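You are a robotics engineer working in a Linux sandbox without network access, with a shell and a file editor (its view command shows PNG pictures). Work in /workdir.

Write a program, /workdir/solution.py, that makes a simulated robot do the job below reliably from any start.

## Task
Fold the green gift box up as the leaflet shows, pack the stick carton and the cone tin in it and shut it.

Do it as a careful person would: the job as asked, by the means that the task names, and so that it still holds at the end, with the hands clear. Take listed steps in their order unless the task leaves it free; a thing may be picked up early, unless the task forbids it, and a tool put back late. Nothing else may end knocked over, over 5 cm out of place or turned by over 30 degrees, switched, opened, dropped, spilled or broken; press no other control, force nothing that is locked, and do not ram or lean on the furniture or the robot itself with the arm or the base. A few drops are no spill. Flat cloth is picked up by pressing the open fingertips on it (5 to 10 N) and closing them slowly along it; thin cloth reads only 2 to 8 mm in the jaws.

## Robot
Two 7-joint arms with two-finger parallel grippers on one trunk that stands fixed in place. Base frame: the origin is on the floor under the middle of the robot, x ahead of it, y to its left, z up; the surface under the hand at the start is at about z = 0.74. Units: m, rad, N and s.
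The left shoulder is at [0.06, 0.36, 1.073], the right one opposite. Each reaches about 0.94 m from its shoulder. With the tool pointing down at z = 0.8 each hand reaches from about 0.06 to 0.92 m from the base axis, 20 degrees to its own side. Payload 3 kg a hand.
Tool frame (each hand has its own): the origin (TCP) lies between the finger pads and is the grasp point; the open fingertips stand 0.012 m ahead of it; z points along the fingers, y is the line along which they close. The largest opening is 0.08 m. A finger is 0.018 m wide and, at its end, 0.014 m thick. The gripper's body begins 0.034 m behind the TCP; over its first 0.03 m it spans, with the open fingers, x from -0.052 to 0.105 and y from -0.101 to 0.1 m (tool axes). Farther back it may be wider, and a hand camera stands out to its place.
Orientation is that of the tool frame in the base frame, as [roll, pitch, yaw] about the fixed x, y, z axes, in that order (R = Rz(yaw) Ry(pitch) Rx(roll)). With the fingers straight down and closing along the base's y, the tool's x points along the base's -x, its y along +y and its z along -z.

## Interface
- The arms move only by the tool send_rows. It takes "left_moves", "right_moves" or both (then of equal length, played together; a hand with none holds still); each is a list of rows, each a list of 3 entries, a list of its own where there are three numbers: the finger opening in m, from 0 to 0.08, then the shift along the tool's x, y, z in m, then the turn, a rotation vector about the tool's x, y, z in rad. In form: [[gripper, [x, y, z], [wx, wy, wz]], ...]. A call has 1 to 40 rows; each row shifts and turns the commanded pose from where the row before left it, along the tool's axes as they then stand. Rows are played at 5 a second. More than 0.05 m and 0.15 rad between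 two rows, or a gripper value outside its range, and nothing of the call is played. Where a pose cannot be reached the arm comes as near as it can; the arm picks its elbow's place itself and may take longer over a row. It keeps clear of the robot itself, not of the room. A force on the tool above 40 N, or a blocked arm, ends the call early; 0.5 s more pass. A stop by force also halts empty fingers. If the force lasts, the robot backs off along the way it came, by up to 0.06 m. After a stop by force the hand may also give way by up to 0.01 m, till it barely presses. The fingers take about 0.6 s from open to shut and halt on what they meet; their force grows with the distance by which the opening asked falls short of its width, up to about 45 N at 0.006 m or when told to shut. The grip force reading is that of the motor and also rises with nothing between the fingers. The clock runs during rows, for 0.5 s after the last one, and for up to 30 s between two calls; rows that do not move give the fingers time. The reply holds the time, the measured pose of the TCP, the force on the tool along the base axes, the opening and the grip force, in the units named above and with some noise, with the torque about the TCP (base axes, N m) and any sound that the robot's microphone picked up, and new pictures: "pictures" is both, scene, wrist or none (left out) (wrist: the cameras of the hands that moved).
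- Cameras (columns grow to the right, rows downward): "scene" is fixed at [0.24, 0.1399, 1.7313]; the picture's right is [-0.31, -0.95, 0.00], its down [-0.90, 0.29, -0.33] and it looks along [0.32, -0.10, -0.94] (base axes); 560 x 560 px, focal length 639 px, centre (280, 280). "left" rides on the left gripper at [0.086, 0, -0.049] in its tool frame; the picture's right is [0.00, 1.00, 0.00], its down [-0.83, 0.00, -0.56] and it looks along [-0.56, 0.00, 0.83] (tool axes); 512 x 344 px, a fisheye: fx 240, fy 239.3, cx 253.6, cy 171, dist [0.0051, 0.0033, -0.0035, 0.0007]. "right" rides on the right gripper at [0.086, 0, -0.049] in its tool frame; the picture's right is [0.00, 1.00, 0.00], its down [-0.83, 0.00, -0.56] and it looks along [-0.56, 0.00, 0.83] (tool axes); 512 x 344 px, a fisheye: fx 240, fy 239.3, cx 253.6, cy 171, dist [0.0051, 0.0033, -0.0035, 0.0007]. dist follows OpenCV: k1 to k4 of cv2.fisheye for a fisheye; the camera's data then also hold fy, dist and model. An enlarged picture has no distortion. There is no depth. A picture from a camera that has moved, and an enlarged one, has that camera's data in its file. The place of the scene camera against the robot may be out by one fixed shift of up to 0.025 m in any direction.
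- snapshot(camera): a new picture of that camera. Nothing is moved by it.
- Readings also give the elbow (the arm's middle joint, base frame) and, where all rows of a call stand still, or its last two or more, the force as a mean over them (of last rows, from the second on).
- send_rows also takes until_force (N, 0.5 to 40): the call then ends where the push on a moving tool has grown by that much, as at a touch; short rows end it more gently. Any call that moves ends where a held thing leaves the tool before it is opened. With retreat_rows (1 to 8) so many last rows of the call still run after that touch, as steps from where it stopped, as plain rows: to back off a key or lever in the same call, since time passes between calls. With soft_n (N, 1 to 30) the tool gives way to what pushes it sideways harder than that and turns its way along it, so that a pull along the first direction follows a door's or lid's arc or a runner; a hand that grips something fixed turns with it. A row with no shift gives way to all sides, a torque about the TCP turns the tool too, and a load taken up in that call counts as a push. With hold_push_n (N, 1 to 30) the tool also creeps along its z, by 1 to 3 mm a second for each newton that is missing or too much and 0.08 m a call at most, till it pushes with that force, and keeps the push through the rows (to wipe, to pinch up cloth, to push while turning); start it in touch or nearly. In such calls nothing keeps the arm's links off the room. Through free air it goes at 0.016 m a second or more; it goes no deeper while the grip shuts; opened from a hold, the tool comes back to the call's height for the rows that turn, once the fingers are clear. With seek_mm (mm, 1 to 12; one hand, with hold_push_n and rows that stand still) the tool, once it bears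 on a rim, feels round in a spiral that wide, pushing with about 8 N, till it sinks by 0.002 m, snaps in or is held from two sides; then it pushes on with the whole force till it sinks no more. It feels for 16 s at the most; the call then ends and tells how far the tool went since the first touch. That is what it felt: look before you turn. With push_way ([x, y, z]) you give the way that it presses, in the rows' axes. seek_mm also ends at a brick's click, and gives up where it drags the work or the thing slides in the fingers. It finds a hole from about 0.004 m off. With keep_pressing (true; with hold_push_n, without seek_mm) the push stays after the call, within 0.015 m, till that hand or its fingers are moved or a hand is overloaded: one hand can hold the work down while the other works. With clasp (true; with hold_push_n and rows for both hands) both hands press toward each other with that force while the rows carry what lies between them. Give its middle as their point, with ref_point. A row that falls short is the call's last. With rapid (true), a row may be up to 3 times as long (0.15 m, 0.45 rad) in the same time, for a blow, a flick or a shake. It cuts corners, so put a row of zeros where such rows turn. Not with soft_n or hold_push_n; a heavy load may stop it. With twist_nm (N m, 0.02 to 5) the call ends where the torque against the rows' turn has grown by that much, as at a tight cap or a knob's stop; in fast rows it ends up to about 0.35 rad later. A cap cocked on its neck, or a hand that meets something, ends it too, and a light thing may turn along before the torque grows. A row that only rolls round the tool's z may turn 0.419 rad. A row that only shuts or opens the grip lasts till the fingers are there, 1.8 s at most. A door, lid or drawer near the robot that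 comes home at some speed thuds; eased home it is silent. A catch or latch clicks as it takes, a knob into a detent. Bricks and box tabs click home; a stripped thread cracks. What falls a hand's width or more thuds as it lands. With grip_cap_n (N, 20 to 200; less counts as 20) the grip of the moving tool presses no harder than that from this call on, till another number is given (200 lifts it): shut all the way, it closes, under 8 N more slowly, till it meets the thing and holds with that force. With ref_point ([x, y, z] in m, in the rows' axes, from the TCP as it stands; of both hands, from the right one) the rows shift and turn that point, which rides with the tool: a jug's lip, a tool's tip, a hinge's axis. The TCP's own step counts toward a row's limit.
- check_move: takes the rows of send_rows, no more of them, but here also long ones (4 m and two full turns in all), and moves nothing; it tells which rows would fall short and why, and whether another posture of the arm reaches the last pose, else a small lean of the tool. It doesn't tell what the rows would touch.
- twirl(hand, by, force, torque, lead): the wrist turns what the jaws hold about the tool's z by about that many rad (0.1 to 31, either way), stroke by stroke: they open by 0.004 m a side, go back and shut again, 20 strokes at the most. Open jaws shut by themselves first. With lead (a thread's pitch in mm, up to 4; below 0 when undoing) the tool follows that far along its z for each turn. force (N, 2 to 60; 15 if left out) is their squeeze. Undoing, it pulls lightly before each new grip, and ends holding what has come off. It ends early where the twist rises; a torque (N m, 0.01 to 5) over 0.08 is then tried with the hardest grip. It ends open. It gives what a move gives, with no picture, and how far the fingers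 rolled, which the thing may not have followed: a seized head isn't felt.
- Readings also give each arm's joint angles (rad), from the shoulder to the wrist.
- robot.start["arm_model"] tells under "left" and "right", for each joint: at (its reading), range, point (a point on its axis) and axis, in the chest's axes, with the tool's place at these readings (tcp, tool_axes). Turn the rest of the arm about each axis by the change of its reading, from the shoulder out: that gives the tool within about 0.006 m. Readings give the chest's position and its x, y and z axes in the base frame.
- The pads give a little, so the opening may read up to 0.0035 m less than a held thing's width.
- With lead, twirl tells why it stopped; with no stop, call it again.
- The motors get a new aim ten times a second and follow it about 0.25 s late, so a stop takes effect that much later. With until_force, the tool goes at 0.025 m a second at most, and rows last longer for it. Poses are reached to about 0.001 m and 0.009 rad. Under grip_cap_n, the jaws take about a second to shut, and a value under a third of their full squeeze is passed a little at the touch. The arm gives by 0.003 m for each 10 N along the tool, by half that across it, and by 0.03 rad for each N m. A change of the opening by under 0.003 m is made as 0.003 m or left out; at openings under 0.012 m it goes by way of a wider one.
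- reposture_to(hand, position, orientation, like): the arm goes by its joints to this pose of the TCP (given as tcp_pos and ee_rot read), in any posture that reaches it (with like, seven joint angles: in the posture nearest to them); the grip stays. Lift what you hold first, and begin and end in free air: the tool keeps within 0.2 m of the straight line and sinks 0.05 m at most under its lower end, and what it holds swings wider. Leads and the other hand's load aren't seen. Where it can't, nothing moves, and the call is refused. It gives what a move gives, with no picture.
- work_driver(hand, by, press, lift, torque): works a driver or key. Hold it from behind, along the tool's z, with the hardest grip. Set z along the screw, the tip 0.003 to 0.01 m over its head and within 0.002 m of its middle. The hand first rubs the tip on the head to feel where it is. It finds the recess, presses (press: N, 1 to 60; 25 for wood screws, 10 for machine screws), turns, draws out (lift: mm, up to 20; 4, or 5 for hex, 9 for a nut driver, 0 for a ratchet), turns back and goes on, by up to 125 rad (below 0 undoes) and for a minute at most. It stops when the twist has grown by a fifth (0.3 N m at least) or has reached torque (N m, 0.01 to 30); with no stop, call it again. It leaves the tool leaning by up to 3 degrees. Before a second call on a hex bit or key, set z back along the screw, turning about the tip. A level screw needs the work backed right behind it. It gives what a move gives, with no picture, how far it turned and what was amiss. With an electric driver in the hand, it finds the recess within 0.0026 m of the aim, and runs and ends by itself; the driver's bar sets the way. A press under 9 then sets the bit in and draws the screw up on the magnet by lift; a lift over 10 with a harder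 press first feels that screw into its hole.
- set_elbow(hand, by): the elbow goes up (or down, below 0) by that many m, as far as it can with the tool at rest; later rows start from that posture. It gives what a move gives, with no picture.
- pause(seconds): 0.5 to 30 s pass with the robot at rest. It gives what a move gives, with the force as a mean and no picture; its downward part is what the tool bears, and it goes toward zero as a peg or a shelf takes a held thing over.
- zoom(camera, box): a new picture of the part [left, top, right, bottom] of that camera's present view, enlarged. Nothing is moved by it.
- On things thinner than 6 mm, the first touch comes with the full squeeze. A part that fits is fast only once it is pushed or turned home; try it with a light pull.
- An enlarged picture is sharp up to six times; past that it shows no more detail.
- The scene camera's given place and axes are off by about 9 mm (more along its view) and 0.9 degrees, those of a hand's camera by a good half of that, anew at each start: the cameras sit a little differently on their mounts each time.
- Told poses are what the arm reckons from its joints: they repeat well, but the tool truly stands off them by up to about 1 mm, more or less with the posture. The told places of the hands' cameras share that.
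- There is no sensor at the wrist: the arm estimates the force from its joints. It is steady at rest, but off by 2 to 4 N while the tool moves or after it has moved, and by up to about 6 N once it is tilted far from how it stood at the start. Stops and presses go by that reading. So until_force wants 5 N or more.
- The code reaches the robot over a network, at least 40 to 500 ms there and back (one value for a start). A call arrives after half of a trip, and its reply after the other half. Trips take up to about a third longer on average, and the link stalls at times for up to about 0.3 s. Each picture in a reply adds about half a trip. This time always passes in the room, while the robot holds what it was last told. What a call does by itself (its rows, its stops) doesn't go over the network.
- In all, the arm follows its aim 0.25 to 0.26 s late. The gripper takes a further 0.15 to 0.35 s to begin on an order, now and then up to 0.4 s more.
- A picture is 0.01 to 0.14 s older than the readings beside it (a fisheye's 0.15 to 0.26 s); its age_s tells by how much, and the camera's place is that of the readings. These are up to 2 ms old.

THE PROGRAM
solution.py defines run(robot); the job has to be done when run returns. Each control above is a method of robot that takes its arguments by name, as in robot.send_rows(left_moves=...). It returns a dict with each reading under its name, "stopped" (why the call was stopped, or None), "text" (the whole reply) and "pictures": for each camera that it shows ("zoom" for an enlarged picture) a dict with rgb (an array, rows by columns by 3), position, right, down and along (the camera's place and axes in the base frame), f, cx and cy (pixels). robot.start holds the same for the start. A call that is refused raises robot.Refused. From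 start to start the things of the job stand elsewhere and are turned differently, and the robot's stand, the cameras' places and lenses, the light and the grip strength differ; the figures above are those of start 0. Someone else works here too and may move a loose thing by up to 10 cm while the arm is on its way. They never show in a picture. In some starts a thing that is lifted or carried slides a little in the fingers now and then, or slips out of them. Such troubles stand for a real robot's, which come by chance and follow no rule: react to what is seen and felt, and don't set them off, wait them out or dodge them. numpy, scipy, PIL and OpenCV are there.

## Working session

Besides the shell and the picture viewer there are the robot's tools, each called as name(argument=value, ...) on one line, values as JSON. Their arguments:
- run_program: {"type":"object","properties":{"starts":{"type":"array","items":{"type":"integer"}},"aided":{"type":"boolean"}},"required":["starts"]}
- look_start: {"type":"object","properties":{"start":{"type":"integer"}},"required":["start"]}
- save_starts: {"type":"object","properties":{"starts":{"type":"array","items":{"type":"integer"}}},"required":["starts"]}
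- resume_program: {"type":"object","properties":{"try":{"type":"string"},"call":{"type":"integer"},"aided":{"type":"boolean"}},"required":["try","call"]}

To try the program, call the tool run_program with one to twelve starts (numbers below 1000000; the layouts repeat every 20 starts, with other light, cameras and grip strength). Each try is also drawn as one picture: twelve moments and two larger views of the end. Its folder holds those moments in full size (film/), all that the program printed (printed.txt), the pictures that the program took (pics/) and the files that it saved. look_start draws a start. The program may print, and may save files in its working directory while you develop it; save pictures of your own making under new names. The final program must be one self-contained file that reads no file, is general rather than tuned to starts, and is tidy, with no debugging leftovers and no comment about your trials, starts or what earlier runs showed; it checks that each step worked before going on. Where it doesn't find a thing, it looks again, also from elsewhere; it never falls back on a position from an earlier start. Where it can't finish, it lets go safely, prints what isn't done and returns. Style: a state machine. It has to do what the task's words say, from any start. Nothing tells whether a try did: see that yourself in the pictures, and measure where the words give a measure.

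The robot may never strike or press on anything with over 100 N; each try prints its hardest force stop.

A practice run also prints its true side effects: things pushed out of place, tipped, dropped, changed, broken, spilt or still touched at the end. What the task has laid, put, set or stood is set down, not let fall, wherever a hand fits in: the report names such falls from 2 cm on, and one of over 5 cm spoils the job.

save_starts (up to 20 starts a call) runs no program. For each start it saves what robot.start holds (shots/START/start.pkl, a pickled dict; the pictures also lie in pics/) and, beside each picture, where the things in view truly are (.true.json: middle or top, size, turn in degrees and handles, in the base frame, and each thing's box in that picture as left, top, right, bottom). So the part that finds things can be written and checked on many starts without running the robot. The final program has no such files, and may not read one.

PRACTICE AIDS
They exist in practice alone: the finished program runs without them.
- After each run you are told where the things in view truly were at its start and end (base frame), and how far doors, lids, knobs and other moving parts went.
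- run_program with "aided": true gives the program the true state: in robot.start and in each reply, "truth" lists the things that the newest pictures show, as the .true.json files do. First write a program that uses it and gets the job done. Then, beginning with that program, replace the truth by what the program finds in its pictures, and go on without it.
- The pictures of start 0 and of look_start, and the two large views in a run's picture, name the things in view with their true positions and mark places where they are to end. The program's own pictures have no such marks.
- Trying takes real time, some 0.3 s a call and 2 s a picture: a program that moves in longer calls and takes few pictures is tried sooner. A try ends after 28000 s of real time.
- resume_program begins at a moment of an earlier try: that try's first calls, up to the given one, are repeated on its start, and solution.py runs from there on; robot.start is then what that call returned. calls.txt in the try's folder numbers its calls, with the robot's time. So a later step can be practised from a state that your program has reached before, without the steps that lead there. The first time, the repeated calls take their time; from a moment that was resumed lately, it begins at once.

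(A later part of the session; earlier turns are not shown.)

View /workdir/runs/127_start233/film.png

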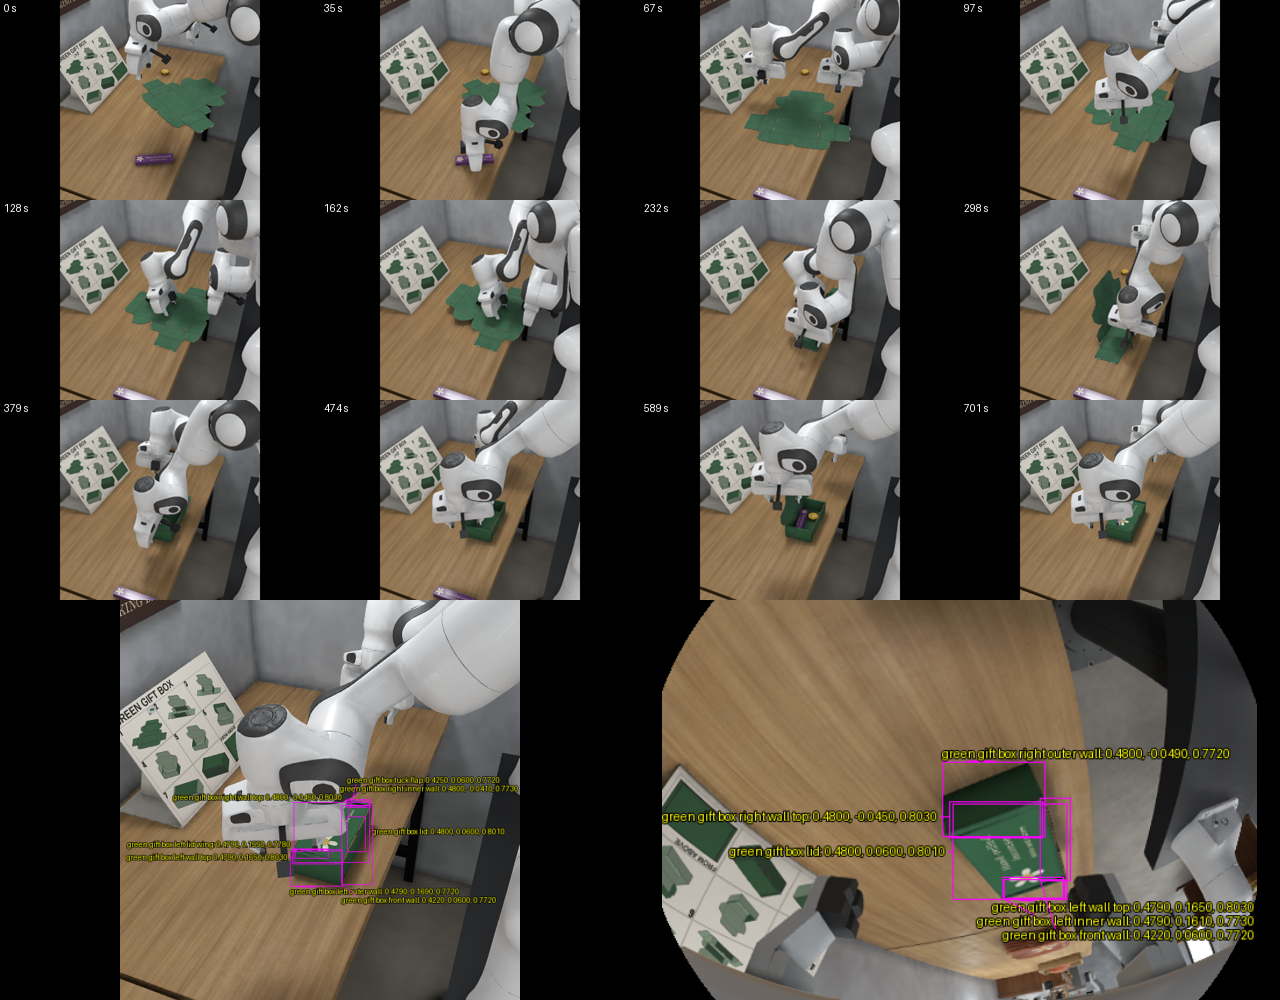

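```bash
cd /workdir && sed -n 375,450p src/p6_steps.py && grep -n "def pick" -A62 src/p5_job.py
```

```text
    def pack_tin(self):
        """Sets the tin down in a front corner, out of the carton's way."""
        arms = self.arms
        corner = -self.hand_for(CARTON) if CARTON in self.items else RIGHT
        s = self.pick(TIN)
        box = self.box
        spot = box.hand((corner * 42, -19, 14.5), side=-corner * 7, gap=0)
        arms.move(to(s, arms.aim[s].raised(100)), to(s, box.hand((s * 270, -40, 120))),
                  to(s, box.hand((corner * 42, -40, 115))), to(s, spot.raised(80)), to(s, spot.raised(15)),
                  to(s, spot, 4), rest())
        self.put(60, spot.raised(115))
        self.overlook(s)
        self.look(*NAME)
        if CARTON not in self.items:
            return "inspection"

    def pack_carton(self):
        """Rests the carton's far end on the base and lets the other end down."""
        arms = self.arms
        s = self.pick(CARTON, 60)
        box = self.box
        spot = carton_pose(box, s, 0)
        above = spot.moved(box.R @ (0, -20, 110))
        arms.move(to(s, arms.aim[s].raised(140)), to(s, box.tool((s * 200, -60, 200), attitude(90 - s * 90, 10))),
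                  to(s, above), to(s, spot.raised(30)), to(s, spot, 6), rest())
        self.put(44, above)
        self.overlook(s)
        self.look(*NAME)

    def inspect(self):
        """Looks into the box: both items must lie in it, clear of where the lid's flaps come down."""
        arms, views = self.arms, []
        for s in NAME:
            arms.move(to(s, self.box.hand((s * 150, -40, 240), -90 + s * 90, gap=80)),
                      to(s, self.box.hand((-s * 50, -30, 240), -90 + s * 90, side=-s * 10)))
            views += arms.views(s)
            inside = footprint(self.box, (-105, -58), (105, 58))
            seen = {item: best_sighting(views, self.card, item, inside, CARD) for item in (TIN, CARTON)}
            arms.move(to(s, self.box.hand((s * 150, -40, 240), -90 + s * 90)))
            self.overlook(s)
            if all(sighting and sighting.whole for sighting in seen.values()):
                break
        for item, state in ((TIN, "tin"), (CARTON, "carton")):
            if not seen[item]:
                return state
            self.items.pop(item, None)
        if self.tries["inspection"] < 5 and any(self.straighten(item, seen[item].frame) for item in seen):
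            return "inspection"

    def straighten(self, item, lying):
        """Drags an item by its top if it lies too near the front or a side; tells whether it did."""
        box, way = self.box, cs(wrap(lying.yaw - self.box.yaw, 180))
        middle = box.local(lying.o)[:2]
        half = abs(way) * (item.length - item.width) / 2 + item.width / 2
        if item is CARTON:
            half = (abs(way) * item.length + abs(way[::-1]) * item.width) / 2
        if abs(middle[0]) + half[0] < 91 and middle[1] - half[1] > -51:
            return False
        shift = middle.clip(half - (80, 43), (80, 55) - half) - middle
        s = LEFT if middle[0] < 0 else RIGHT
        spot = middle + way * np.clip(s * 40 - middle[0] - shift[0] / 2, *vec(-0.4, 0.4) * item.length)
        self.arms.move(to(s, box.hand((s * 200, -40, 150), gap=0)), to(s, dragging_pose(box, s, spot, 120)),
                       to(s, dragging_pose(box, s, spot, 28)))
        self.arms.work(to(s, dragging_pose(box, s, spot, 19.5), 4), rest(),
                       to(s, dragging_pose(box, s, spot + shift, 19.5), step=3), rest(),
                       to(s, dragging_pose(box, s, spot + shift, 25), 2), to(s, dragging_pose(box, s, spot, 120)),
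                       to(s, box.hand((s * 200, -40, 150))))
        self.overlook(s)
        self.look(*NAME)
        return True

    def wing(self, s):
        """Overbends a wing of the lid, so that it will pass inside the side wall."""
        arms, name = self.arms, f"{NAME[s]} wing"
        self.draw_near()
        held = self.hold_tuck(-s)
193:    def pick(self, item, offset=0.0):
194-        """Takes an item off the table, after a last look from just above it. Gives the hand."""
195-        arms = self.arms
196-        for _ in range(4):
197-            if item not in self.items:
198-                self.search_item(item)
199-            s, before = self.hand_for(item), self.items[item]
200-            pose = self.grasp_pose(s, item, offset)
201-            arms.move(to(s, pose.raised(130)), to(s, pose.raised(65)))
202-            seen = best_sighting(arms.views(s), self.card, item, self.on_desk())
203-            if seen:
204-                self.items[item] = seen.frame
205-                if seen.whole and np.linalg.norm(seen.frame.o - before.o) < 25 and self.hand_for(item) == s:
206-                    break
207-            arms.move(to(s, pose.raised(170)))
208-            if not self.note_items(arms.views(s), [item]) and not seen:
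209-                self.overlook(s)
210-                del self.items[item]
211-        else:
212-            raise Trouble(f"the {item.name} was not seen clearly")
213-        pose = self.grasp_pose(s, item, offset)
214-        arms.move(to(s, pose.raised(45)), to(s, pose.raised(16)))
215-        arms.move(to(s, pose, 7), until_force=12)
216-        arms.move(grip(s, 0), rest(4), grip_cap_n=20)
217-        if abs(arms.width(s) - (item.width - 1.3)) > 3:
218-            raise Trouble(f"the fingers missed the {item.name}")
219-        arms.load = s, pose.opened(0)
220-        del self.items[item]
221-        return s
222-
223-    def put(self, gap, clear):
224-        """Opens the hand that holds an item and takes it away to a pose."""
225-        s, self.arms.load = self.arms.load[0], None
226-        self.arms.move(grip(s, gap), rest(2))
227-        self.arms.move(to(s, clear.opened(gap), step=30), grip_cap_n=200)
228-
229-    def set_down(self, pose=None):
230-        """Sets the held item on the table, by default where it was taken."""
231-        s, pose = self.arms.load[0], pose or self.arms.load[1]
232-        height = max(60, self.arms.aim[s].p[2] - pose.p[2])
233-        self.arms.move(to(s, self.arms.aim[s].raised(pose.p[2] + height - self.arms.aim[s].p[2])),
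234-                       to(s, pose.raised(height)), to(s, pose.raised(10)), to(s, pose.raised(0.3), 3), rest())
235-        self.put(80, pose.raised(120))
236-
237-    def park(self, item, busy):
238-        """Moves an item to the nearest bare spot outside a part of the table."""
239-        s, lying, desk = self.hand_for(item), self.items[item], self.desk
240-        for other, frame in self.items.items():
241-            if other is not item:
242-                busy = busy | grown(under_item(other, frame), 70)
243-        free = ~grown(busy, 15) & grown(desk.bare | grown(under_item(item, lying), 30), -15)
244-        handy = (self.room() > 125) & (from_shoulder(s, GRID) < 700) & (GRID[..., 0] > 330)
245-        handy &= s * (self.second_place().o[1] - GRID[..., 1]) > 290
246-        options = []
247-        for yaw in (0, 90):
248-            size = np.ceil(vec(item.width, item.length)[::1 if yaw else -1] / CELL).astype(int)
249-            spots = GRID[handy & (cv2.erode(free.astype(np.uint8), np.ones(size)) > 0)]
250-            cost = np.linalg.norm(spots - lying.o, axis=1) + abs(wrap(yaw - lying.yaw, 180))
251-            if len(spots):
252-                options.append((cost.min(), Frame(*spots[np.argmin(cost), :2], yaw)))
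253-        if not options:
254-            raise Trouble(f"there is no room to put the {item.name} aside")
255-        spot = min(options, key=lambda option: option[0])[1]
```

```bash
cd /workdir && grep -n "CARTON\b" src/*.py | head -40; sed -n 1,60p src/p1_geom.py; cat src/p4_poses.py | head -150
```

```text
src/p2b_things.py:5:CARTON, TIN = Item("stick carton", 150.0, 36.0), Item("cone tin", 50.0, 50.0)
src/p2b_things.py:58:    if item is CARTON:
src/p2b_things.py:91:        yaws = frame.yaw + (step * np.arange(-2, 3) if item is CARTON else np.zeros(1))
src/p5_job.py:142:    def note_items(self, views, items=(CARTON, TIN)):
src/p5_job.py:258:        outward = wrap(s * (spot.yaw - 180) - 45, 180) + 45 if item is CARTON else outward_turn(s, taken)
src/p6_steps.py:66:        for item in (CARTON, TIN):
src/p6_steps.py:378:        corner = -self.hand_for(CARTON) if CARTON in self.items else RIGHT
src/p6_steps.py:388:        if CARTON not in self.items:
src/p6_steps.py:394:        s = self.pick(CARTON, 60)
src/p6_steps.py:412:            seen = {item: best_sighting(views, self.card, item, inside, CARD) for item in (TIN, CARTON)}
src/p6_steps.py:417:        for item, state in ((TIN, "tin"), (CARTON, "carton")):
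src/p6_steps.py:429:        if item is CARTON:
"""Folds the green gift box, packs the stick carton and the cone tin in it and shuts it.

Lengths are in mm and angles in degrees. World axes are the robot's, with z counted from
the table top. Box axes: the origin is under the middle of the base, X points to the box's
right, Y to the lid. Hands are named by their side s: -1 is the left one, +1 the right one.
"""
import re
from collections import Counter, namedtuple
from contextlib import suppress

import cv2
import numpy as np
from scipy.spatial.transform import Rotation

TABLE = np.array([0.0, 0.0, 740.0])
LEFT, RIGHT = -1, 1
NAME = {LEFT: "left", RIGHT: "right"}
ramp = np.interp


class Trouble(Exception):
    """A step did not go as it should."""


# ---------------------------------------------------------------- geometry

def vec(*values):
    return np.array(values, float)


def cs(angle):
    return np.array([np.cos(np.radians(angle)), np.sin(np.radians(angle))])


def wrap(angle, period=360.0):
    return (angle + period / 2) % period - period / 2


def turn(x=0.0, y=0.0, z=0.0):
    """The rotation by a rotation vector."""
    return cv2.Rodrigues(np.radians(vec(x, y, z)))[0]


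def unit(v):
    return v / np.linalg.norm(v, axis=-1, keepdims=True)


def along_outline(corners, step):
    """Evenly spaced points round a polygon, and the direction of the outline at each."""
    points, ways = [], []
    for a, b in zip(corners, np.roll(corners, -1, axis=0)):
        n = max(1, round(np.linalg.norm(b - a) / step))
        points += [a + (b - a) * (i + 0.5) / n for i in range(n)]
        ways += [unit(b - a)] * n
    return np.array(points), np.array(ways)


class Pose(namedtuple("Pose", "p R gap")):
    """A tool's place, axes and opening; a gap of None keeps the opening."""

# ---------------------------------------------------------------- where the hands go

UP = vec(0, 0, 1)
SHOULDER = {s: vec(60, -360 * s, 333) for s in NAME}
PIVOT = (0, 40, 0)


def from_shoulder(s, point):
    return np.linalg.norm((point - SHOULDER[s])[..., :2], axis=-1)


def blend(x, knots, table):
    """The row of a table that lies at x between its knots."""
    return [ramp(x, knots, column) for column in np.transpose(table)]


def survey_pose(s, x, y, z, outward=0.0, fwd=0.0, side=0.0):
    return FACING.hand((-y, x, z), -90 + s * outward, fwd, s * side, gap=80)


def overlook_pose(box, s):
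    facing = Frame(np.clip(box.o[0], 415, 540), np.clip(box.o[1], -90, 90), np.clip(wrap(box.yaw + 90), -10, 10) - 90)
    return facing.hand((s * 250, -10, 210), -90 + s * 65, side=s * 12, gap=80)


def slide_path(start, goal, desk):
    """The places through which the flat card slides, keeping off the leaflet."""
    swing, a, b = wrap(goal.yaw - start.yaw), start.world(*PIVOT), goal.world(*PIVOT)
    count = int((np.linalg.norm(b - a) + 2.9 * abs(swing)) / 10) + 2
    path = [start]
    for t in np.arange(1, count + 1) / count:
        R, pivot = turn(z=start.yaw + t * swing), a + t * (b - a)
        pivot[0] = min(pivot[0], desk.foot - 30 - ((EDGE_XY - PIVOT[:2]) @ R[0, :2]).max())
        path.append(Frame(*(pivot - R @ PIVOT)[:2], start.yaw + t * swing))
    return path


def next_slide(start, goal, desk):
    """The next stretch of the card's way; one that lies far turned round needs two."""
    turned = wrap(start.yaw - goal.yaw)
    if abs(turned) <= 100:
        return slide_path(start, goal, desk), 1
    yaw = goal.yaw + 80 * np.sign(turned)
    pivot = vec(min(desk.foot - 280, max(desk.edge + 175, 460)), -60 * np.sign(turned), 0)
    return slide_path(start, Frame(*(pivot - turn(z=yaw) @ PIVOT)[:2], yaw), desk), -1


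def notch_pose(card, s, notch, camera, out, z):
    """Shut fingers in the notch between an ear and a wing, or so far outside it."""
    point = (notch * (127 + out), 123.5 + 0.25 * out, z)
    lean = ramp(from_shoulder(s, card.world(*point)), (735, 800), (0, 12))
    return card.hand(point, camera, side=-notch * lean, gap=0, touch=(-notch * 14, 0))


def front_pose(box, y, z, lean=0.0):
    """The left fingers at the front wall's edge, to both sides of its thumb cut."""
    return box.hand((0, y, z), -90, lean, gap=26, touch=(0, 9))


def rear_pose(box, y, z, lean=0.0):
    """The right fingers behind the lid or the back wall."""
    return box.hand((20, y, z), 90, -lean, gap=70, touch=(0, -9))


def pin_pose(box, y, lean=26):
    """The right fingertips on the card's middle line."""
    return box.hand((0, y, 3 + 9 * cs(lean)[1]), 90, -lean, gap=70)


def front_grip_pose(box, s, z, gap=None):
    return box.hand((s * 74, -56.5 - 0.035 * z, z), -90 + s * 90, 2, s * 20, gap)


def tuck_grip_pose(box, s, angle, radius, gap=None, roll=0.0):
    """A hand on the upright tuck flap; `roll` tips the box up about its edge on that side."""
    y, z = (56.5, 1.5) + radius * cs(angle)
    pose = box.hand((s * 50, y, z), -90 + s * 90, angle - 90, s * 8, gap)
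    tip, edge = box.R @ turn(y=s * roll) @ box.R.T, box.world(s * 108.2, 0, 0)
    return Pose(edge + tip @ (pose.p - edge) + UP * roll / 8.5, tip @ pose.R, gap)


def flap_pose(box, s, hinge, along, normal, posture, gap):
    """A fingertip on the outer face of a flap that swings about an upright hinge."""
    camera, fwd, side, z, radius = posture
    axes = attitude(-90 + s * (camera + 90), fwd, s * side)
    half = 9 * abs(normal @ axes[:, 0]) + (7 if gap else 14) * abs(normal @ axes[:, 1])
    tips = hinge + radius * along + (CARD / 2 + half) * normal
    tips[2] = z
    return box.tool(tips + s * (gap / 2 + 7 if gap else 0) * axes[:, 1], axes, gap)


EAR_POSTURES = {
    "back": ((20, -14, 30, 32, 43), (5, -8, 30, 30, 40), (-35, -6, 38, 32, 38), (-47, -7, 44, 27, 35)),
    "front": ((-75, 5, 15, 31, 36), (-75, 5, 17, 31, 36), (-77, 4, 21, 29, 37), (-78, 2, 23, 29, 35))}
WING_POSTURES = ((-13, -26, 30, 130, 38), (-32, -17, 38, 127, 38), (-52, 7, 44, 126, 38), (-62, 31, 50, 126, 38))


def ear_pose(box, s, wall, wall_angle, angle):
    u, posture = (1 if wall == "back" else -1), blend(angle, (-28, 0, 65, 132), EAR_POSTURES[wall])
    (c, sn), (wall_c, wall_s) = cs(angle), cs(wall_angle)
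    out, inward = vec(s, 0, 0), vec(0, -u * wall_s, wall_c)
    hinge = vec(s * 105, u * (56.5 + posture[3] * wall_c), 0)
    return flap_pose(box, s, hinge, c * out + sn * inward, sn * out - c * inward, posture, 80 if u > 0 else 0)


def wing_pose(box, s, angle):
    c, sn = cs(angle)
    posture = blend(angle, (-10, 50, 110, 165), WING_POSTURES)
    return flap_pose(box, s, vec(s * 97, 56.5, 0), vec(s * c, -sn, 0), vec(s * sn, c, 0), posture, 0)


def side_pose(box, s, x, z, lean, outward=90.0, normal=(1, 0), y=0.0):
    """Shut fingers that touch a side flap, whose outer face has this normal, at a point."""
    axes, normal = attitude(-90 + s * outward, side=s * lean), vec(s * normal[0], 0, normal[1])
    tips = vec(s * x, y, z) + axes[:, :2] @ ((9, 14) * np.sign(np.round(normal @ axes[:, :2], 6)))
    tips[1] = y
    return box.tool(tips, axes, 0)


def rocked(angle):
    """How far the box leans back, so that it can give way while a side flap wedges the ears in."""
    return ramp(angle, (56, 81), (6, 0))


def raising_pose(box, s, angle, roll=0.0):
    """Shut fingers that lift a side flap to an angle, while the box is tipped by `roll`."""
    rise = 0.7 * rocked(angle)
    short, depth = ramp(angle, (0, 14), (0, 1.2)), ramp(angle, (0, 24, 45, 89), (36, 35, 32, 30))
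    lean = ramp(angle, (0, 24, 40, 65, 89), (30, 35, 44, 38, 16))
    angle += roll
    c, sn = cs(angle)
    end = 216.4 * cs(roll) + (-108.2, 1.5) + (126.3 - short) * vec(c, sn) + 1.5 * vec(sn, -c)
    x, z = end - depth * cs(min(lean, 90 - angle))[::-1]
    outward, y = blend(angle, (56, 86), ((90, 0), (0, -8)))
    return side_pose(box, s, x, z + rise, lean, outward, (sn, -c) if angle > 50 else (1, 0), y)


FOLD_OVER = ((109.7, 96, 15), (98, 95.5, 13), (88, 90, 10), (79.5, 81, 6), (73.5, 71, 2), (71, 64.5, 0),
             (70, 60, 0), (68, 55, 0), (62, 48, 0), (58, 40, 0), (58, 24, 0))


def folding_pose(box, s, x, z, lean, gap=64.0):
    """The back of the inner finger on a side flap."""
    return box.hand((s * x, -8, z), side=s * lean, gap=gap, touch=(-s * (gap / 2 + 14), 0))


def gathering_pose(box, s, angle, lean, gap=48.0):
    """The outer fingertip on a side's outer wall, which stands at an angle."""
    x, z = (108.2, 1.5) + 45 * cs(angle) + 1.5 * cs(angle - 90)
    return box.hand((s * x, -8, z), side=s * lean, gap=gap, touch=(s * gap / 2, 0))
```

```bash
cd /workdir && sed -n 150,200p src/p4_poses.py; grep -n "def grasp_pose" -A28 src/p5_job.py; ls dev; grep -n "def hand" -B2 -A22 src/p1_geom.py; grep -n "def attitude" -A8 src/p1_geom.py
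```

```text
    return box.hand((s * x, -8, z), side=s * lean, gap=gap, touch=(s * gap / 2, 0))


def crease_pose(box, angle, gap=None, down=0.0):
    """The right hand on the tuck flap, which is bent forward by an angle."""
    c, sn = cs(angle)
    return box.hand((66, 56.5 - 27 * sn, 172.5 + 27 * c - down), 180, angle, 55, gap)


def steadying_pose(box, press):
    """The left fingertips on the top edge of the left side, leaning away from the lid."""
    return box.hand((0.4 * press - 109, 0, 63.5 - press), 180, side=-45, gap=72)


def along_lid(angle):
    return vec(-cs(angle)[1], cs(angle)[0])


LID_HINGE = vec(56.5, 62.7)
LID_WAY = ((0, 42), (0, 52), (1, 62), (3, 72), (6, 82), (9, 92), (12, 100), (15, 106), (19, 110), (25, 114),
           *((lid, 118) for lid in (31, 35, 40, 45, 50, 54, 58, 61, 64, 66)))


def tucking_spot(lid, tuck, lean):
    """Where the front finger bears on the tuck flap, as Y and z."""
    flap = lid + tuck
    spot = LID_HINGE + 109.8 * along_lid(lid) + 33 * along_lid(flap) + 1.5 * cs(flap)
    return spot + (14 * (along_lid(flap) + cs(lean)) if flap < 90 + lean else 0)


def lid_pose(box, spot, lean, gap):
    """The right hand with the inner edge of its front fingertip at a spot, near the hand that steadies the box."""
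    return box.hand((-30, *(spot + cs(lean) * gap / 2)), 0, lean, gap=gap)


def pressing_pose(box, lid, radius, lean, gap):
    """The same with its rear fingertip on the lid, so far from the hinge."""
    return lid_pose(box, LID_HINGE + radius * along_lid(lid) + 1.5 * cs(lid) - gap * cs(lean), lean, gap)


def dragging_pose(box, s, spot, z):
    """Shut fingertips on top of an item in the box."""
    return box.hand((*spot[:2], z), -90, ramp(spot[1], (-20, 15), (0, 24)), -s * 15, gap=0, touch=(-s * 14, -9))


def carton_pose(box, s, gap):
    """The hand that holds the carton by one end, leaning in over the front wall."""
    return box.tool((s * 46, 3, 67), attitude(90 - s * 90, 38, -s * 24), gap)


174:    def grasp_pose(self, s, item, offset):
175-        """The open hand round an item, `offset` from its middle, turned so that it has room."""
176-        lying, room = self.items[item], self.room()
177-        if item is TIN:
178-            cameras = [180 + s * outward for outward in (0, 45, 90, -45, 135)]
179-        else:
180-            cameras = [lying.yaw, lying.yaw + 180]
181-        poses = [WORLD.hand((*(lying.o[:2] + offset * cs(camera)), 9), camera, gap=80) for camera in cameras]
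182-        outline = vec((-52, 0, 0), (110, 0, 0), *((x, y, 0) for x in (-20, 20) for y in (-101, -50, 50, 101)))
183-
184-        def merit(pose):
185-            cells = (pose.p + outline @ pose.R.T - GRID[0, 0])[:, :2] / CELL
186-            i, j = cells.clip(0, vec(*room.shape) - 1).astype(int).T
187-            turned = outward_turn(s, pose)
188-            return (min(room[i, j].min(), 25) - abs(turned - 30) / 20 - 50 * (not -55 < turned < 190)
189-                    - max(0, from_shoulder(s, pose.p) - 770))
190-
191-        return max(poses, key=merit)
192-
193-    def pick(self, item, offset=0.0):
194-        """Takes an item off the table, after a last look from just above it. Gives the hand."""
195-        arms = self.arms
196-        for _ in range(4):
197-            if item not in self.items:
198-                self.search_item(item)
199-            s, before = self.hand_for(item), self.items[item]
200-            pose = self.grasp_pose(s, item, offset)
201-            arms.move(to(s, pose.raised(130)), to(s, pose.raised(65)))
202-            seen = best_sighting(arms.views(s), self.card, item, self.on_desk())
a1.py
a2.py
a3.py
a4.py
a5.py
a6.py
build.py
c1.py
c10.py
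c11.py
c2.py
c3.py
c4.py
c5.py
c6.py
c7.py
c8.py
c9.py
clr.py
clr2.py
dry.py
e1.py
e10.py
e11.py
e12.py
e13.py
e14.py
e15.py
e16.py
e17.py
e18.py
e19.py
e2.py
e20.py
e21.py
e22.py
e23.py
e24.py
e25.py
e26.py
e27.py
e28.py
e29.py
e3.py
e30.py
e31.py
e32.py
e33.py
e34.py
e35.py
e36.py
e37.py
e38.py
e4.py
e5.py
e6.py
e7.py
e8.py
e9.py
ear1.py
ear2.py
ed.py
i1.py
i2.py
i3.py
i4.py
i5.py
i6.py
i7.py
i8.py
items.py
k1.py
k2.py
k3.py
k4.py
k5.py
kin.py
lg.sh
lib.py
lib2.py
lk.py
ll.sh
mk.sh
model.py
probe_lift.py
probe_lock.py
rect.py
res.sh
s10.py
s2.py
s2.sh
s3.py
s4.py
s5.py
s6.py
s7.py
s8.py
s9.py
sheet.py
sl.sh
st.py
sv.py
t1.py
tail.py
top.py
top2.py
v1.py
v2.py
v3.py
v4.py
v5.py
v6.py
v7.py
v8.py
vt.py
x1.py
x2.py
xlib.py
y1.py
y2.py
y3.py
y4.py
z1.py
z2.py
z3.py
z4.py
93-        return Pose(self.world(*(vec(*tips) - 12 * axes[:, 2])), self.R @ axes, gap)
94-
95:    def hand(self, point, camera=-90.0, fwd=0.0, side=0.0, gap=None, touch=(0, 0)):
96-        """The same for the spot of the fingertips that lies `touch` off their middle."""
97-        tips = vec(*point) - turn(x=fwd) @ turn(y=side) @ vec(*touch, 0)
98-        return self.tool(tips, attitude(camera, fwd, side), gap)
99-
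100-
101-WORLD = Frame()
102-FACING = Frame(yaw=-90)
103-
104-
105-# ---------------------------------------------------------------- the card
106-
107-Panel = namedtuple("Panel", "parent hinge outward corners")
108-CARD = 3.0
109-SLOT = (-240, -120)
110-
111-
112-def _mirror(corners, sx, sy=1):
113-    return [(sx * x, sy * y) for x, y in corners]
114-
115-
116-def _symmetric(corners, sx, sy):
117-    return corners + _mirror(corners, sx, sy)[::-1]
74:def attitude(camera=-90.0, fwd=0.0, side=0.0):
75-    """Fingers down with the camera at an azimuth, then leaning towards -Y and towards +X."""
76-    return turn(x=fwd) @ turn(y=side) @ turn(z=camera) @ np.diag([1.0, -1.0, -1.0])
77-
78-
79-class Frame:
80-    """Axes that lie on the table."""
81-
82-    def __init__(self, x=0.0, y=0.0, yaw=0.0):
```

```bash
cd /workdir && ls runs | tail -60 | tr '\n' ' '; echo; grep -n "carton" runs/125_start201/log.txt | head -20; sed -n 1,60p dev/build.py
```

```text
115_start103 115_start104 115_start106 115_start109 115_start110 115_start111 115_start112 115_start114 115_start117 115_start118 116_start121 116_start122 116_start123 116_start125 116_start127 116_start128 116_start129 116_start133 116_start135 116_start136 116_start138 116_start139 117_start127 117_start128 117_start129 118_start127 119_start127 120_start127 121_start127 122_start102 122_start127 122_start128 122_start129 122_start136 122_start46 123_start127 124_start127 125_start200 125_start201 125_start204 125_start205 125_start207 125_start210 125_start211 125_start212 125_start213 125_start214 126_start201 127_start222 127_start223 127_start226 127_start227 127_start228 127_start229 127_start233 127_start235 127_start236 127_start237 127_start238 127_start239 
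3:  desk [ 348.  -636.   828.    28.5] card [ 553.7 -129.    34.8] {'stick carton': (array([480., 324.]), 52), 'cone tin': (array([ 447., -393.]), -90)} [ 0.4 -0.8  7.4 -0.6 -0.5 -0.6 -0.5  0.5 -0.2] [ 3.9  1.1  4.  -0.2 -0.1 -0.   0.5 -0.5 -0. ]
50:== carton #243 588s
54:  packed stick carton [-0.9 18.7] 13 true None
import sys,glob,os
# usage: build.py [final] [trust] [stop=state] [ck=run/call]
a=dict((x.split('=')+[''])[:2] for x in sys.argv[1:])
src=''.join(open(f).read().rstrip('\n')+'\n\n\n' for f in sorted(glob.glob('/workdir/src/p*.py'),key=lambda f:f.replace('_','0'))).rstrip('\n')+'\n'
if 'final' not in a:
    res=b''; c0=0
    if 'ck' in a:
        r,c=a['ck'].split('/'); c0=int(c); d=glob.glob(f'/workdir/runs/{r}*')[0]; res=open(f'{d}/ck{c0:03d}.pkl','rb').read(); print(os.path.basename(d),c0)
    if res: import pickle; first=a.get('first') or pickle.loads(res)['state']; src=src.replace('name, troubled = order[0], False',f'name, troubled = {first!r}, {"troubled" in a}')
    if 'call' in a: c0=int(a['call'])
    src+=f"\nTRUST={int(a.get('trust','0') or 1)}; STOP={a.get('stop','')!r}; NORETRY={'noretry' in a}; CALL0={c0}; RESUME={res!r}\n"+open('/workdir/dev/tail.py').read()
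    if 'extra' in a: src+=open('/workdir/dev/'+a['extra']).read().replace('exec(XLIB)',open('/workdir/dev/xlib.py').read())
open('/workdir/solution.py','w').write(src); compile(src,'s','exec')
```

```bash
cd /workdir && cat dev/tail.py; echo ------; cat dev/probe_lock.py; echo -----; cat dev/clr.py | head -70; ls runs/125_start201/*.pkl runs/125_start204/*.pkl; sed -n 48,58p runs/125_start201/log.txt
```

```text
# ======== development harness
import pickle, traceback, time as _time, builtins
np.set_printoptions(precision=1,suppress=True,linewidth=200)
_log=open('log.txt','w',buffering=1)
def print(*a): _log.write(' '.join(str(x) for x in a)+'\n')
_N={'front wall':'front','back wall':'back','lid':'lid','tuck flap':'tuck'}
for _s in ('left','right'):
    _N.update({f'{_s} front ear':f'{_s} front ear',f'{_s} back ear':f'{_s} back ear',f'{_s} lid wing':f'{_s} wing',f'{_s} outer wall':f'{_s} outer',f'{_s} wall top':f'{_s} top',f'{_s} inner wall':f'{_s} inner'})
_short=lambda k:k if ' ' not in k else ''.join(w[0] for w in k.split())
class Spy:
    def __init__(s,r): s.r=r; s.start=r.start; s.Refused=r.Refused; s.T={}; s.n=CALL0; s.t=r.start.get('time',0)
    def __getattr__(s,k):
        f=getattr(s.r,k)
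        def g(**a):
            r=f(**a); s.n+=1; s.t=r.get('time',s.t)
            for t in r.get('truth') or []: s.T[t['name'].replace('green gift box ','')]=t
            ex=' | '.join(l for l in r['text'].split('\n') if l and not l.startswith(('time:','left_','right_','chest','left joints allow','right joints allow','stops so far','hardest press')) and 'picture' not in l[:12])
            if ex and k!='snapshot': print(f'  NOTE #{s.n} {s.t:.0f}s',k,ex[:260],*([h[0]+str(vec(*r[h+'_joint angles'])) for h in('left','right')] if 'force' in ex or 'blocked' in ex else []))
            return r
        return g
def true_card(T):
    P={'front wall':(0,-56.5),'left outer wall':(-108.2,0),'right outer wall':(108.2,0),'green gift box':(0,0),'back wall':(0,56.5)}
    st={_N[k]:t['now'] for k,t in T.items() if k in _N and 'now' in t}
    if 'green gift box' not in T: return st
    b=T['green gift box']; pitch=b.get('tilt',0) if b.get('tilt',0)>3 else 0
    if pitch: st['pitch']=min(pitch+.5,st.get('back',pitch)); st['back']=st.get('back',pitch)-st['pitch']
    a=[(v[0],56.5-(56.5-v[1])*cs(pitch)[0]) for k,v in P.items() if k in T]; c=[(T[k].get('pivot') or T[k]['centre'])[:2] for k in P if k in T]
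    a=np.array(a); c=np.array(c)*1000
    A=a-a.mean(0); C=c-c.mean(0); th=np.degrees(np.arctan2((A[:,0]*C[:,1]-A[:,1]*C[:,0]).sum(),(A*C).sum())) if len(a)>2 else b['yaw']
    o=c.mean(0)-turn(z=th)[:2,:2]@a.mean(0); st.update(x=o[0],y=o[1],yaw=th); return st
_ag=[]; _agreement=agreement
def agreement(*a): _ag.append(round(float(_agreement(*a)),2)); return _ag[-1]
def look(self,*sides,scan=None):
    spy=self.arms.robot; spy.T={}; views=self.arms.views(*sides); tr=true_card(spy.T); prior=dict(self.card); err=None; t0=_time.process_time()
    try: est=follow_card(views,dict(self.card),self.slack,scan or {})
    except Trouble as e: est=None; err=e
    pickle.dump(dict(pics=[(v.raw,v.side,{s:tuple(h) for s,h in v.hands.items()}) for v in views],prior=prior,slack=dict(self.slack),scan=scan,truth=tr,state=self.state,T=spy.T),open(f'look{spy.n:03d}.pkl','wb'))
    o=f'  look #{spy.n} {spy.t:.0f}s '
    if est:
        o+=f"ag {_ag[-1]:.2f} at {vec(est['x'],est['y'],est['yaw'])} cpu {_time.process_time()-t0:.1f} "
        if 'x' in tr: o+=f"err {frame_of(tr).local(frame_of(est).o)[:2]} {wrap(est['yaw']-tr['yaw']):.1f} "
    else: o+=f'LOST {_ag[-2:]} '
    o+=' '.join(f"{_short(k)}={tr.get(k,np.nan):.0f}/{(est or {}).get(k,0):.0f}" for k in ['pitch',*PANELS] if (k in (scan or {}) or abs(tr.get(k,(est or {}).get(k,0))-(est or prior).get(k,0))>3))
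    print(o)
    if TRUST and 'x' in tr and (not est or TRUST>1): self.card={**(est or prior),**{k:v for k,v in tr.items() if k in ('x','y','yaw') or k in self.card}}
    elif err: raise err
    else: self.card=est
    return views
Bench.look=look
_vi=View.__init__
def _vinit(self,picture,side,hands): _vi(self,picture,side,hands); self.raw=dict(picture)
View.__init__=_vinit
_mv=Arms.move
def _move(self,*w,**k):
    try: _mv(self,*w,**k)
    finally:
        import sys; f=sys._getframe(1); f=f.f_back if f.f_code.co_name=='work' else f
        _mlog.write(f"#{self.robot.n} {self.robot.t:.0f}s {f.f_code.co_name}:{f.f_lineno} "+' '.join(f"{NAME[s][0]} {self.aim[s].p.round()} e{self.lag(s)} F{vec(*self.reply[NAME[s]+'_force']).round()} w{self.width(s):.1f} j{vec(*self.reply[NAME[s]+'_joint angles'])}" for s in NAME)+'\n')
Arms.move=_move; _mlog=open('moves.txt','w',buffering=1)
_ji=Job.__init__
def _jinit(self,robot):
    _ji(self,Spy(robot)); self.state='survey'
    if RESUME:
        d=pickle.loads(RESUME); self.card,self.slack=d['card'],d['slack']; self.desk=Desk(*d['desk'][:4],np.unpackbits(d['desk'][4])[:334*534].reshape(334,534)>0)
        self.items={(CARTON if k=='stick carton' else TIN):Frame(*v) for k,v in d['items'].items()}; self.arms.aim={s:Pose(*p) for s,p in d['aim'].items()}; self.state=d['state']; self.arms.offset={s:vec(*(self.card.get((s,i),0) for i in (6,7,99))) for s in NAME}
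Job.__init__=_jinit
def checkpoint(job,state):
    spy=job.arms.robot; job.state=state; print(f'== {state} #{spy.n} {spy.t:.0f}s')
    if job.desk:
        if state=='align' and job.tries[state]<2: print('  desk',vec(*job.desk[:4]),'card',vec(*(job.card[k] for k in ('x','y','yaw'))),{k.name:(v.o[:2].round(),round(v.yaw)) for k,v in job.items.items()},*[vec(*(job.card.get((s,i),0) for i in range(9))) for s in NAME])
        pickle.dump(dict(card=job.card,slack=job.slack,desk=(*job.desk[:4],np.packbits(job.desk.bare)),items={k.name:(*v.o[:2],v.yaw) for k,v in job.items.items()},aim={s:tuple(p) for s,p in job.arms.aim.items()},state=state),open(f'ck{spy.n:03d}.pkl','wb'))
class Stop(BaseException): pass
def _wrap(name,st):
    def act(job):
        if name==STOP: raise Stop
        checkpoint(job,name)
        try: return st.action(job)
        except Exception as e:
            tb=traceback.extract_tb(e.__traceback__); print('  at',' > '.join(f'{f.name}:{f.lineno}' for f in tb[1:] if f.name not in('_move','work','<lambda>')))
            spy=job.arms.robot; spy.T={}; [spy.snapshot(camera=c) for c in('scene','left','right')]
            print(f'  #{spy.n} true',{_short(k):round(float(v),1) for k,v in true_card(spy.T).items() if abs(v)>1.5},{k:(1000*vec(*spy.T[k]['centre'])-TABLE).round().tolist() for k in('stick carton','cone tin') if k in spy.T})
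            if NORETRY: raise Stop
            raise
    return st._replace(action=act)
for _k in STATES: STATES[_k]=_wrap(_k,STATES[_k])
_st=Job.straighten
def _straighten(self,item,lying):
    T=self.arms.robot.T.get(item.name); B=self.box
    print('  packed',item.name,B.local(lying.o)[:2],round(wrap(lying.yaw-B.yaw,180)),'true',T and (B.local(1000*vec(*T['centre'])-TABLE),round(wrap(T['yaw']-B.yaw,180)))); return _st(self,item,lying)
Job.straighten=_straighten
_run=run
def run(robot):
    try: _run(robot)
    except Stop: pass
    except Exception: print(traceback.format_exc()[-900:])
    print('END')
------
def probe(robot, arms, box, tag):
    T={}
    for c in ('left','right'):
        x=robot.snapshot(camera=c)
        for t in x.get('truth') or []: T[t['name'].replace('green gift box ','')]=t
    print(tag,'clicks',arms.clicks,'w %.1f'%arms.width(LEFT),np.round(arms.lag(LEFT),1),{k.replace('left ','').replace('green gift ',''):(T[k].get('now',T[k].get('tilt')),*np.round(box.local(1000*vec(*T[k]['centre'])-TABLE)).tolist()) for k in ('green gift box','left outer wall','left wall top','left inner wall','back wall','front wall') if k in T})
def run(robot):
    job=Job(robot); arms=job.arms; s=LEFT
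    box=Frame(479,60.3,-90); arms.correct(s,vec(*OFF,0))
    def astride(x, z, gap, rows=1):
        return to(s, box.hand((s * x, -8, z), gap=gap), rows)
    print(box.local(arms.aim[s].p)); arms.aim[s]=astride(103,28,0)[s]
    probe(robot,arms,box,'start')
    for dx in DXS:
        arms.work(astride(103+dx, 24, 17), rest(2), astride(103+dx, 28, 17), rest(2), astride(103+dx, 28, 0), rest(4)); probe(robot,arms,box,f'squeeze {dx}')
        arms.work(astride(104+dx, 24, 13), rest(3), astride(104+dx, 14, 13, 6), rest(2)); probe(robot,arms,box,'press')
        if arms.clicks: break
        arms.work(astride(104+dx, 15, 0), rest(3)); probe(robot,arms,box,'pinched')
        arms.work(astride(104+dx, 15, 13), rest(3),astride(104+dx, 12, 13, 2), rest(2))
        if arms.clicks: break
    print(arms.clicks)
-----
import numpy as np, os, sys
os.chdir('/workdir/tmp')
for f in ('lib.py','lib2.py','model.py','st.py','s2.py'): exec(open('/workdir/dev/'+f).read())
import builtins; print=builtins.print
def _samples(P,step=3.):
    P=np.array(P,float); out=[]
    for a,c in zip(P,np.roll(P,-1,0)):
        n=max(1,int(np.linalg.norm(c-a)/step)); out+=[a+(c-a)*i/n for i in range(n)]
    lo,hi=P.min(0),P.max(0); C=P.astype(np.float32)
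    out+=[V(x,y) for x in np.arange(lo[0],hi[0],5) for y in np.arange(lo[1],hi[1],5) if cv2.pointPolygonTest(C,(float(x),float(y)),False)>0]
    return np.c_[np.array(out),np.full(len(out),1.5)]
SAMP={k:_samples(v[3]) for k,v in PANELS.items()}
def cloud(ang): return {k:SAMP[k]@R.T+t for k,(R,t) in placed(ang).items()}
def boxes(w):
    h=w/2; o={'body':(-19.5,19.5,-101,101,-110,-34),'nub':(-52,-28,-16,16,-85,-43),'cam':(76,106,-14,14,-80,-46),'grip':(-24,24,-88,88,-158,-110)}
    for s,n in ((1,'+'),(-1,'-')):
        a=sorted((s*h,s*(h+14))); o['tip'+n]=(-9,9,a[0],a[1],-6,12)
        a=sorted((s*(h+8),s*(h+19))); o['mid'+n]=(-10,10,a[0],a[1],-20,-6)
        a=sorted((s*(h+5),s*(h+24))); o['up'+n]=(-10.5,10.5,a[0],a[1],-34,-20)
    return o
def caps(P,h,B):
    p,R=B.inv(P[0]),B.R.T@P[1]; sh=R.T@(B.inv(V(0.06,-0.36*SG[h],1.073))-p); d=V(sh[0],sh[1],0); d/=np.linalg.norm(d)
    j=V(0,0,-207)+88*d
    return {'stalk':(V(22,0,-92),V(80,0,-68),7),'wrist':(V(0,0,-150),V(0,0,-250),47),'j6':(j,j+V(0,0,-5),62)}
def sdf(P,h,B,pts):
    p,R=B.inv(P[0]),B.R.T@P[1]; q=(pts-p)@R; o={}
    for k,b in boxes((P[2] or 0)*1000).items():
        b=np.array(b).reshape(3,2); d=np.abs(q-b.mean(1))-(b[:,1]-b[:,0])/2
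        o[k]=(np.linalg.norm(np.maximum(d,0),axis=1)+np.minimum(d.max(1),0)).min()
    for k,(a,c,r) in caps(P,h,B).items():
        t=np.clip((q-a)@(c-a)/((c-a)@(c-a)),0,1); o[k]=(np.linalg.norm(q-a-t[:,None]*(c-a),axis=1)-r).min()
    return o
_sph=np.random.default_rng(0).normal(size=(150,3)); _sph/=np.linalg.norm(_sph,axis=1)[:,None]
_hp={}
def handpts(P,h,B):
    p,R=B.inv(P[0]),B.R.T@P[1]; w=round((P[2] or 0)*1000)
    if w not in _hp:
        o={}
        for k,b in boxes(w).items():
            g=[np.linspace(b[2*i],b[2*i+1],max(2,int((b[2*i+1]-b[2*i])/7)+1)) for i in range(3)]
            G=np.stack(np.meshgrid(*g),-1).reshape(-1,3); m=np.zeros(len(G),bool)
            for i in range(3): m|=(G[:,i]==b[2*i])|(G[:,i]==b[2*i+1])
            o[k]=G[m]
        _hp[w]=o
    o=dict(_hp[w])
    for k,(a,c,r) in caps(P,h,B).items(): o[k]=np.concatenate([a+(c-a)*t+r*_sph for t in (0,.5,1)])
    return {k:v@R.T+p for k,v in o.items()}
def clear(B,ang,hands,lim=10,skip=(),extra=None):
    C=cloud(ang); out=[]
    if extra: C.update(extra)
    for h,P in hands.items():
        for k,pts in C.items():
            for part,d in sdf(P,h,B,pts).items():
                d-=1.5
                if d<lim and not any((k==a or a=='*') and part.startswith(c) for a,c in skip): out.append((d,f'{h[0]}.{part}/{k}'))
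        for part,pts in handpts(P,h,B).items():
            if pts[:,2].min()<lim and part[:3] not in('tip',): out.append((pts[:,2].min(),f'{h[0]}.{part}/table'))
    if len(hands)==2:
        for k,pts in handpts(hands['left'],'left',B).items():
            for part,d in sdf(hands['right'],'right',B,pts).items():
                if d<lim+(25 if k in('wrist','j6') and part in('wrist','j6') else 0): out.append((d,f'l.{k}/r.{part}'))
    return sorted(out)
def pc(tag,*a,n=6,**k): print(tag,' '.join(f'{s}={d:.0f}' for d,s in clear(*a,**k)[:n]))
def draw(B,ang,hands,S=1.1,size=460):
    ims=[]
    for A in (np.array([[1,0,0],[0,-1,0]]),np.array([[1,0,0],[0,0,-1]]),np.array([[0,1,0],[0,0,-1]])):
        im=np.full((size*3//4,size,3),255,np.uint8); c=V(size/2,size*0.4 if A[1,1] else size*0.72)
        for h,P in hands.items():
            for k,pts in handpts(P,h,B).items():
                cv2.polylines(im,[cv2.convexHull((pts@A.T*S+c).astype(np.int32))],True,(200,0,0) if h=='left' else (0,0,220),1)
runs/125_start201/ck012.pkl
runs/125_start201/ck033.pkl
runs/125_start201/ck045.pkl
runs/125_start201/ck062.pkl
runs/125_start201/ck082.pkl
runs/125_start201/ck102.pkl
runs/125_start201/ck122.pkl
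runs/125_start201/ck140.pkl
runs/125_start201/ck181.pkl
runs/125_start201/ck211.pkl
runs/125_start201/ck232.pkl
runs/125_start201/ck243.pkl
runs/125_start201/ck254.pkl
runs/125_start201/ck258.pkl
runs/125_start201/ck271.pkl
runs/125_start201/ck285.pkl
runs/125_start201/ck298.pkl
runs/125_start201/look026.pkl
runs/125_start201/look031.pkl
runs/125_start201/look036.pkl
runs/125_start201/look043.pkl
runs/125_start201/look047.pkl
runs/125_start201/look051.pkl
runs/125_start201/look054.pkl
runs/125_start201/look062.pkl
runs/125_start201/look065.pkl
runs/125_start201/look068.pkl
runs/125_start201/look081.pkl
runs/125_start201/look087.pkl
runs/125_start201/look091.pkl
runs/125_start201/look102.pkl
runs/125_start201/look104.pkl
runs/125_start201/look109.pkl
runs/125_start201/look122.pkl
runs/125_start201/look124.pkl
runs/125_start201/look128.pkl
runs/125_start201/look140.pkl
runs/125_start201/look142.pkl
runs/125_start201/look146.pkl
runs/125_start201/look180.pkl
runs/125_start201/look183.pkl
runs/125_start201/look187.pkl
runs/125_start201/look211.pkl
runs/125_start201/look213.pkl
runs/125_start201/look217.pkl
runs/125_start201/look232.pkl
runs/125_start201/look243.pkl
runs/125_start201/look254.pkl
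runs/125_start201/look262.pkl
runs/125_start201/look271.pkl
runs/125_start201/look275.pkl
runs/125_start201/look285.pkl
runs/125_start201/look298.pkl
runs/125_start201/look310.pkl
runs/125_start204/ck012.pkl
runs/125_start204/ck032.pkl
runs/125_start204/ck050.pkl
runs/125_start204/ck070.pkl
runs/125_start204/ck089.pkl
runs/125_start204/ck109.pkl
runs/125_start204/ck127.pkl
runs/125_start204/ck148.pkl
runs/125_start204/ck169.pkl
runs/125_start204/ck181.pkl
runs/125_start204/ck193.pkl
runs/125_start204/ck197.pkl
runs/125_start204/ck210.pkl
runs/125_start204/ck223.pkl
runs/125_start204/ck235.pkl
runs/125_start204/look025.pkl
runs/125_start204/look030.pkl
runs/125_start204/look034.pkl
runs/125_start204/look038.pkl
runs/125_start204/look041.pkl
runs/125_start204/look050.pkl
runs/125_start204/look053.pkl
runs/125_start204/look056.pkl
runs/125_start204/look069.pkl
runs/125_start204/look075.pkl
runs/125_start204/look079.pkl
runs/125_start204/look089.pkl
runs/125_start204/look091.pkl
runs/125_start204/look096.pkl
runs/125_start204/look109.pkl
runs/125_start204/look111.pkl
runs/125_start204/look115.pkl
runs/125_start204/look127.pkl
runs/125_start204/look129.pkl
runs/125_start204/look133.pkl
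runs/125_start204/look148.pkl
runs/125_start204/look150.pkl
runs/125_start204/look154.pkl
runs/125_start204/look169.pkl
runs/125_start204/look181.pkl
runs/125_start204/look193.pkl
runs/125_start204/look201.pkl
runs/125_start204/look210.pkl
runs/125_start204/look214.pkl
runs/125_start204/look223.pkl
runs/125_start204/look235.pkl
runs/125_start204/look248.pkl
== tin #232 567s
  look #243 588s ag 0.97 at [478.2  59.7 -89.3] cpu 0.5 
== carton #243 588s
  look #254 610s ag 0.97 at [478.4  60.  -89.2] cpu 0.5 
== inspection #254 610s
  packed cone tin [ 42. -23.] -46 true None
  packed stick carton [-0.9 18.7] 13 true None
== right wing #258 617s
  look #262 624s ag 0.96 at [478.4  61.7 -89.3] cpu 0.3 
  look #271 647s ag 0.97 at [477.   59.9 -89.2] cpu 1.5 rw=nan/89
== left wing #271 647s
```

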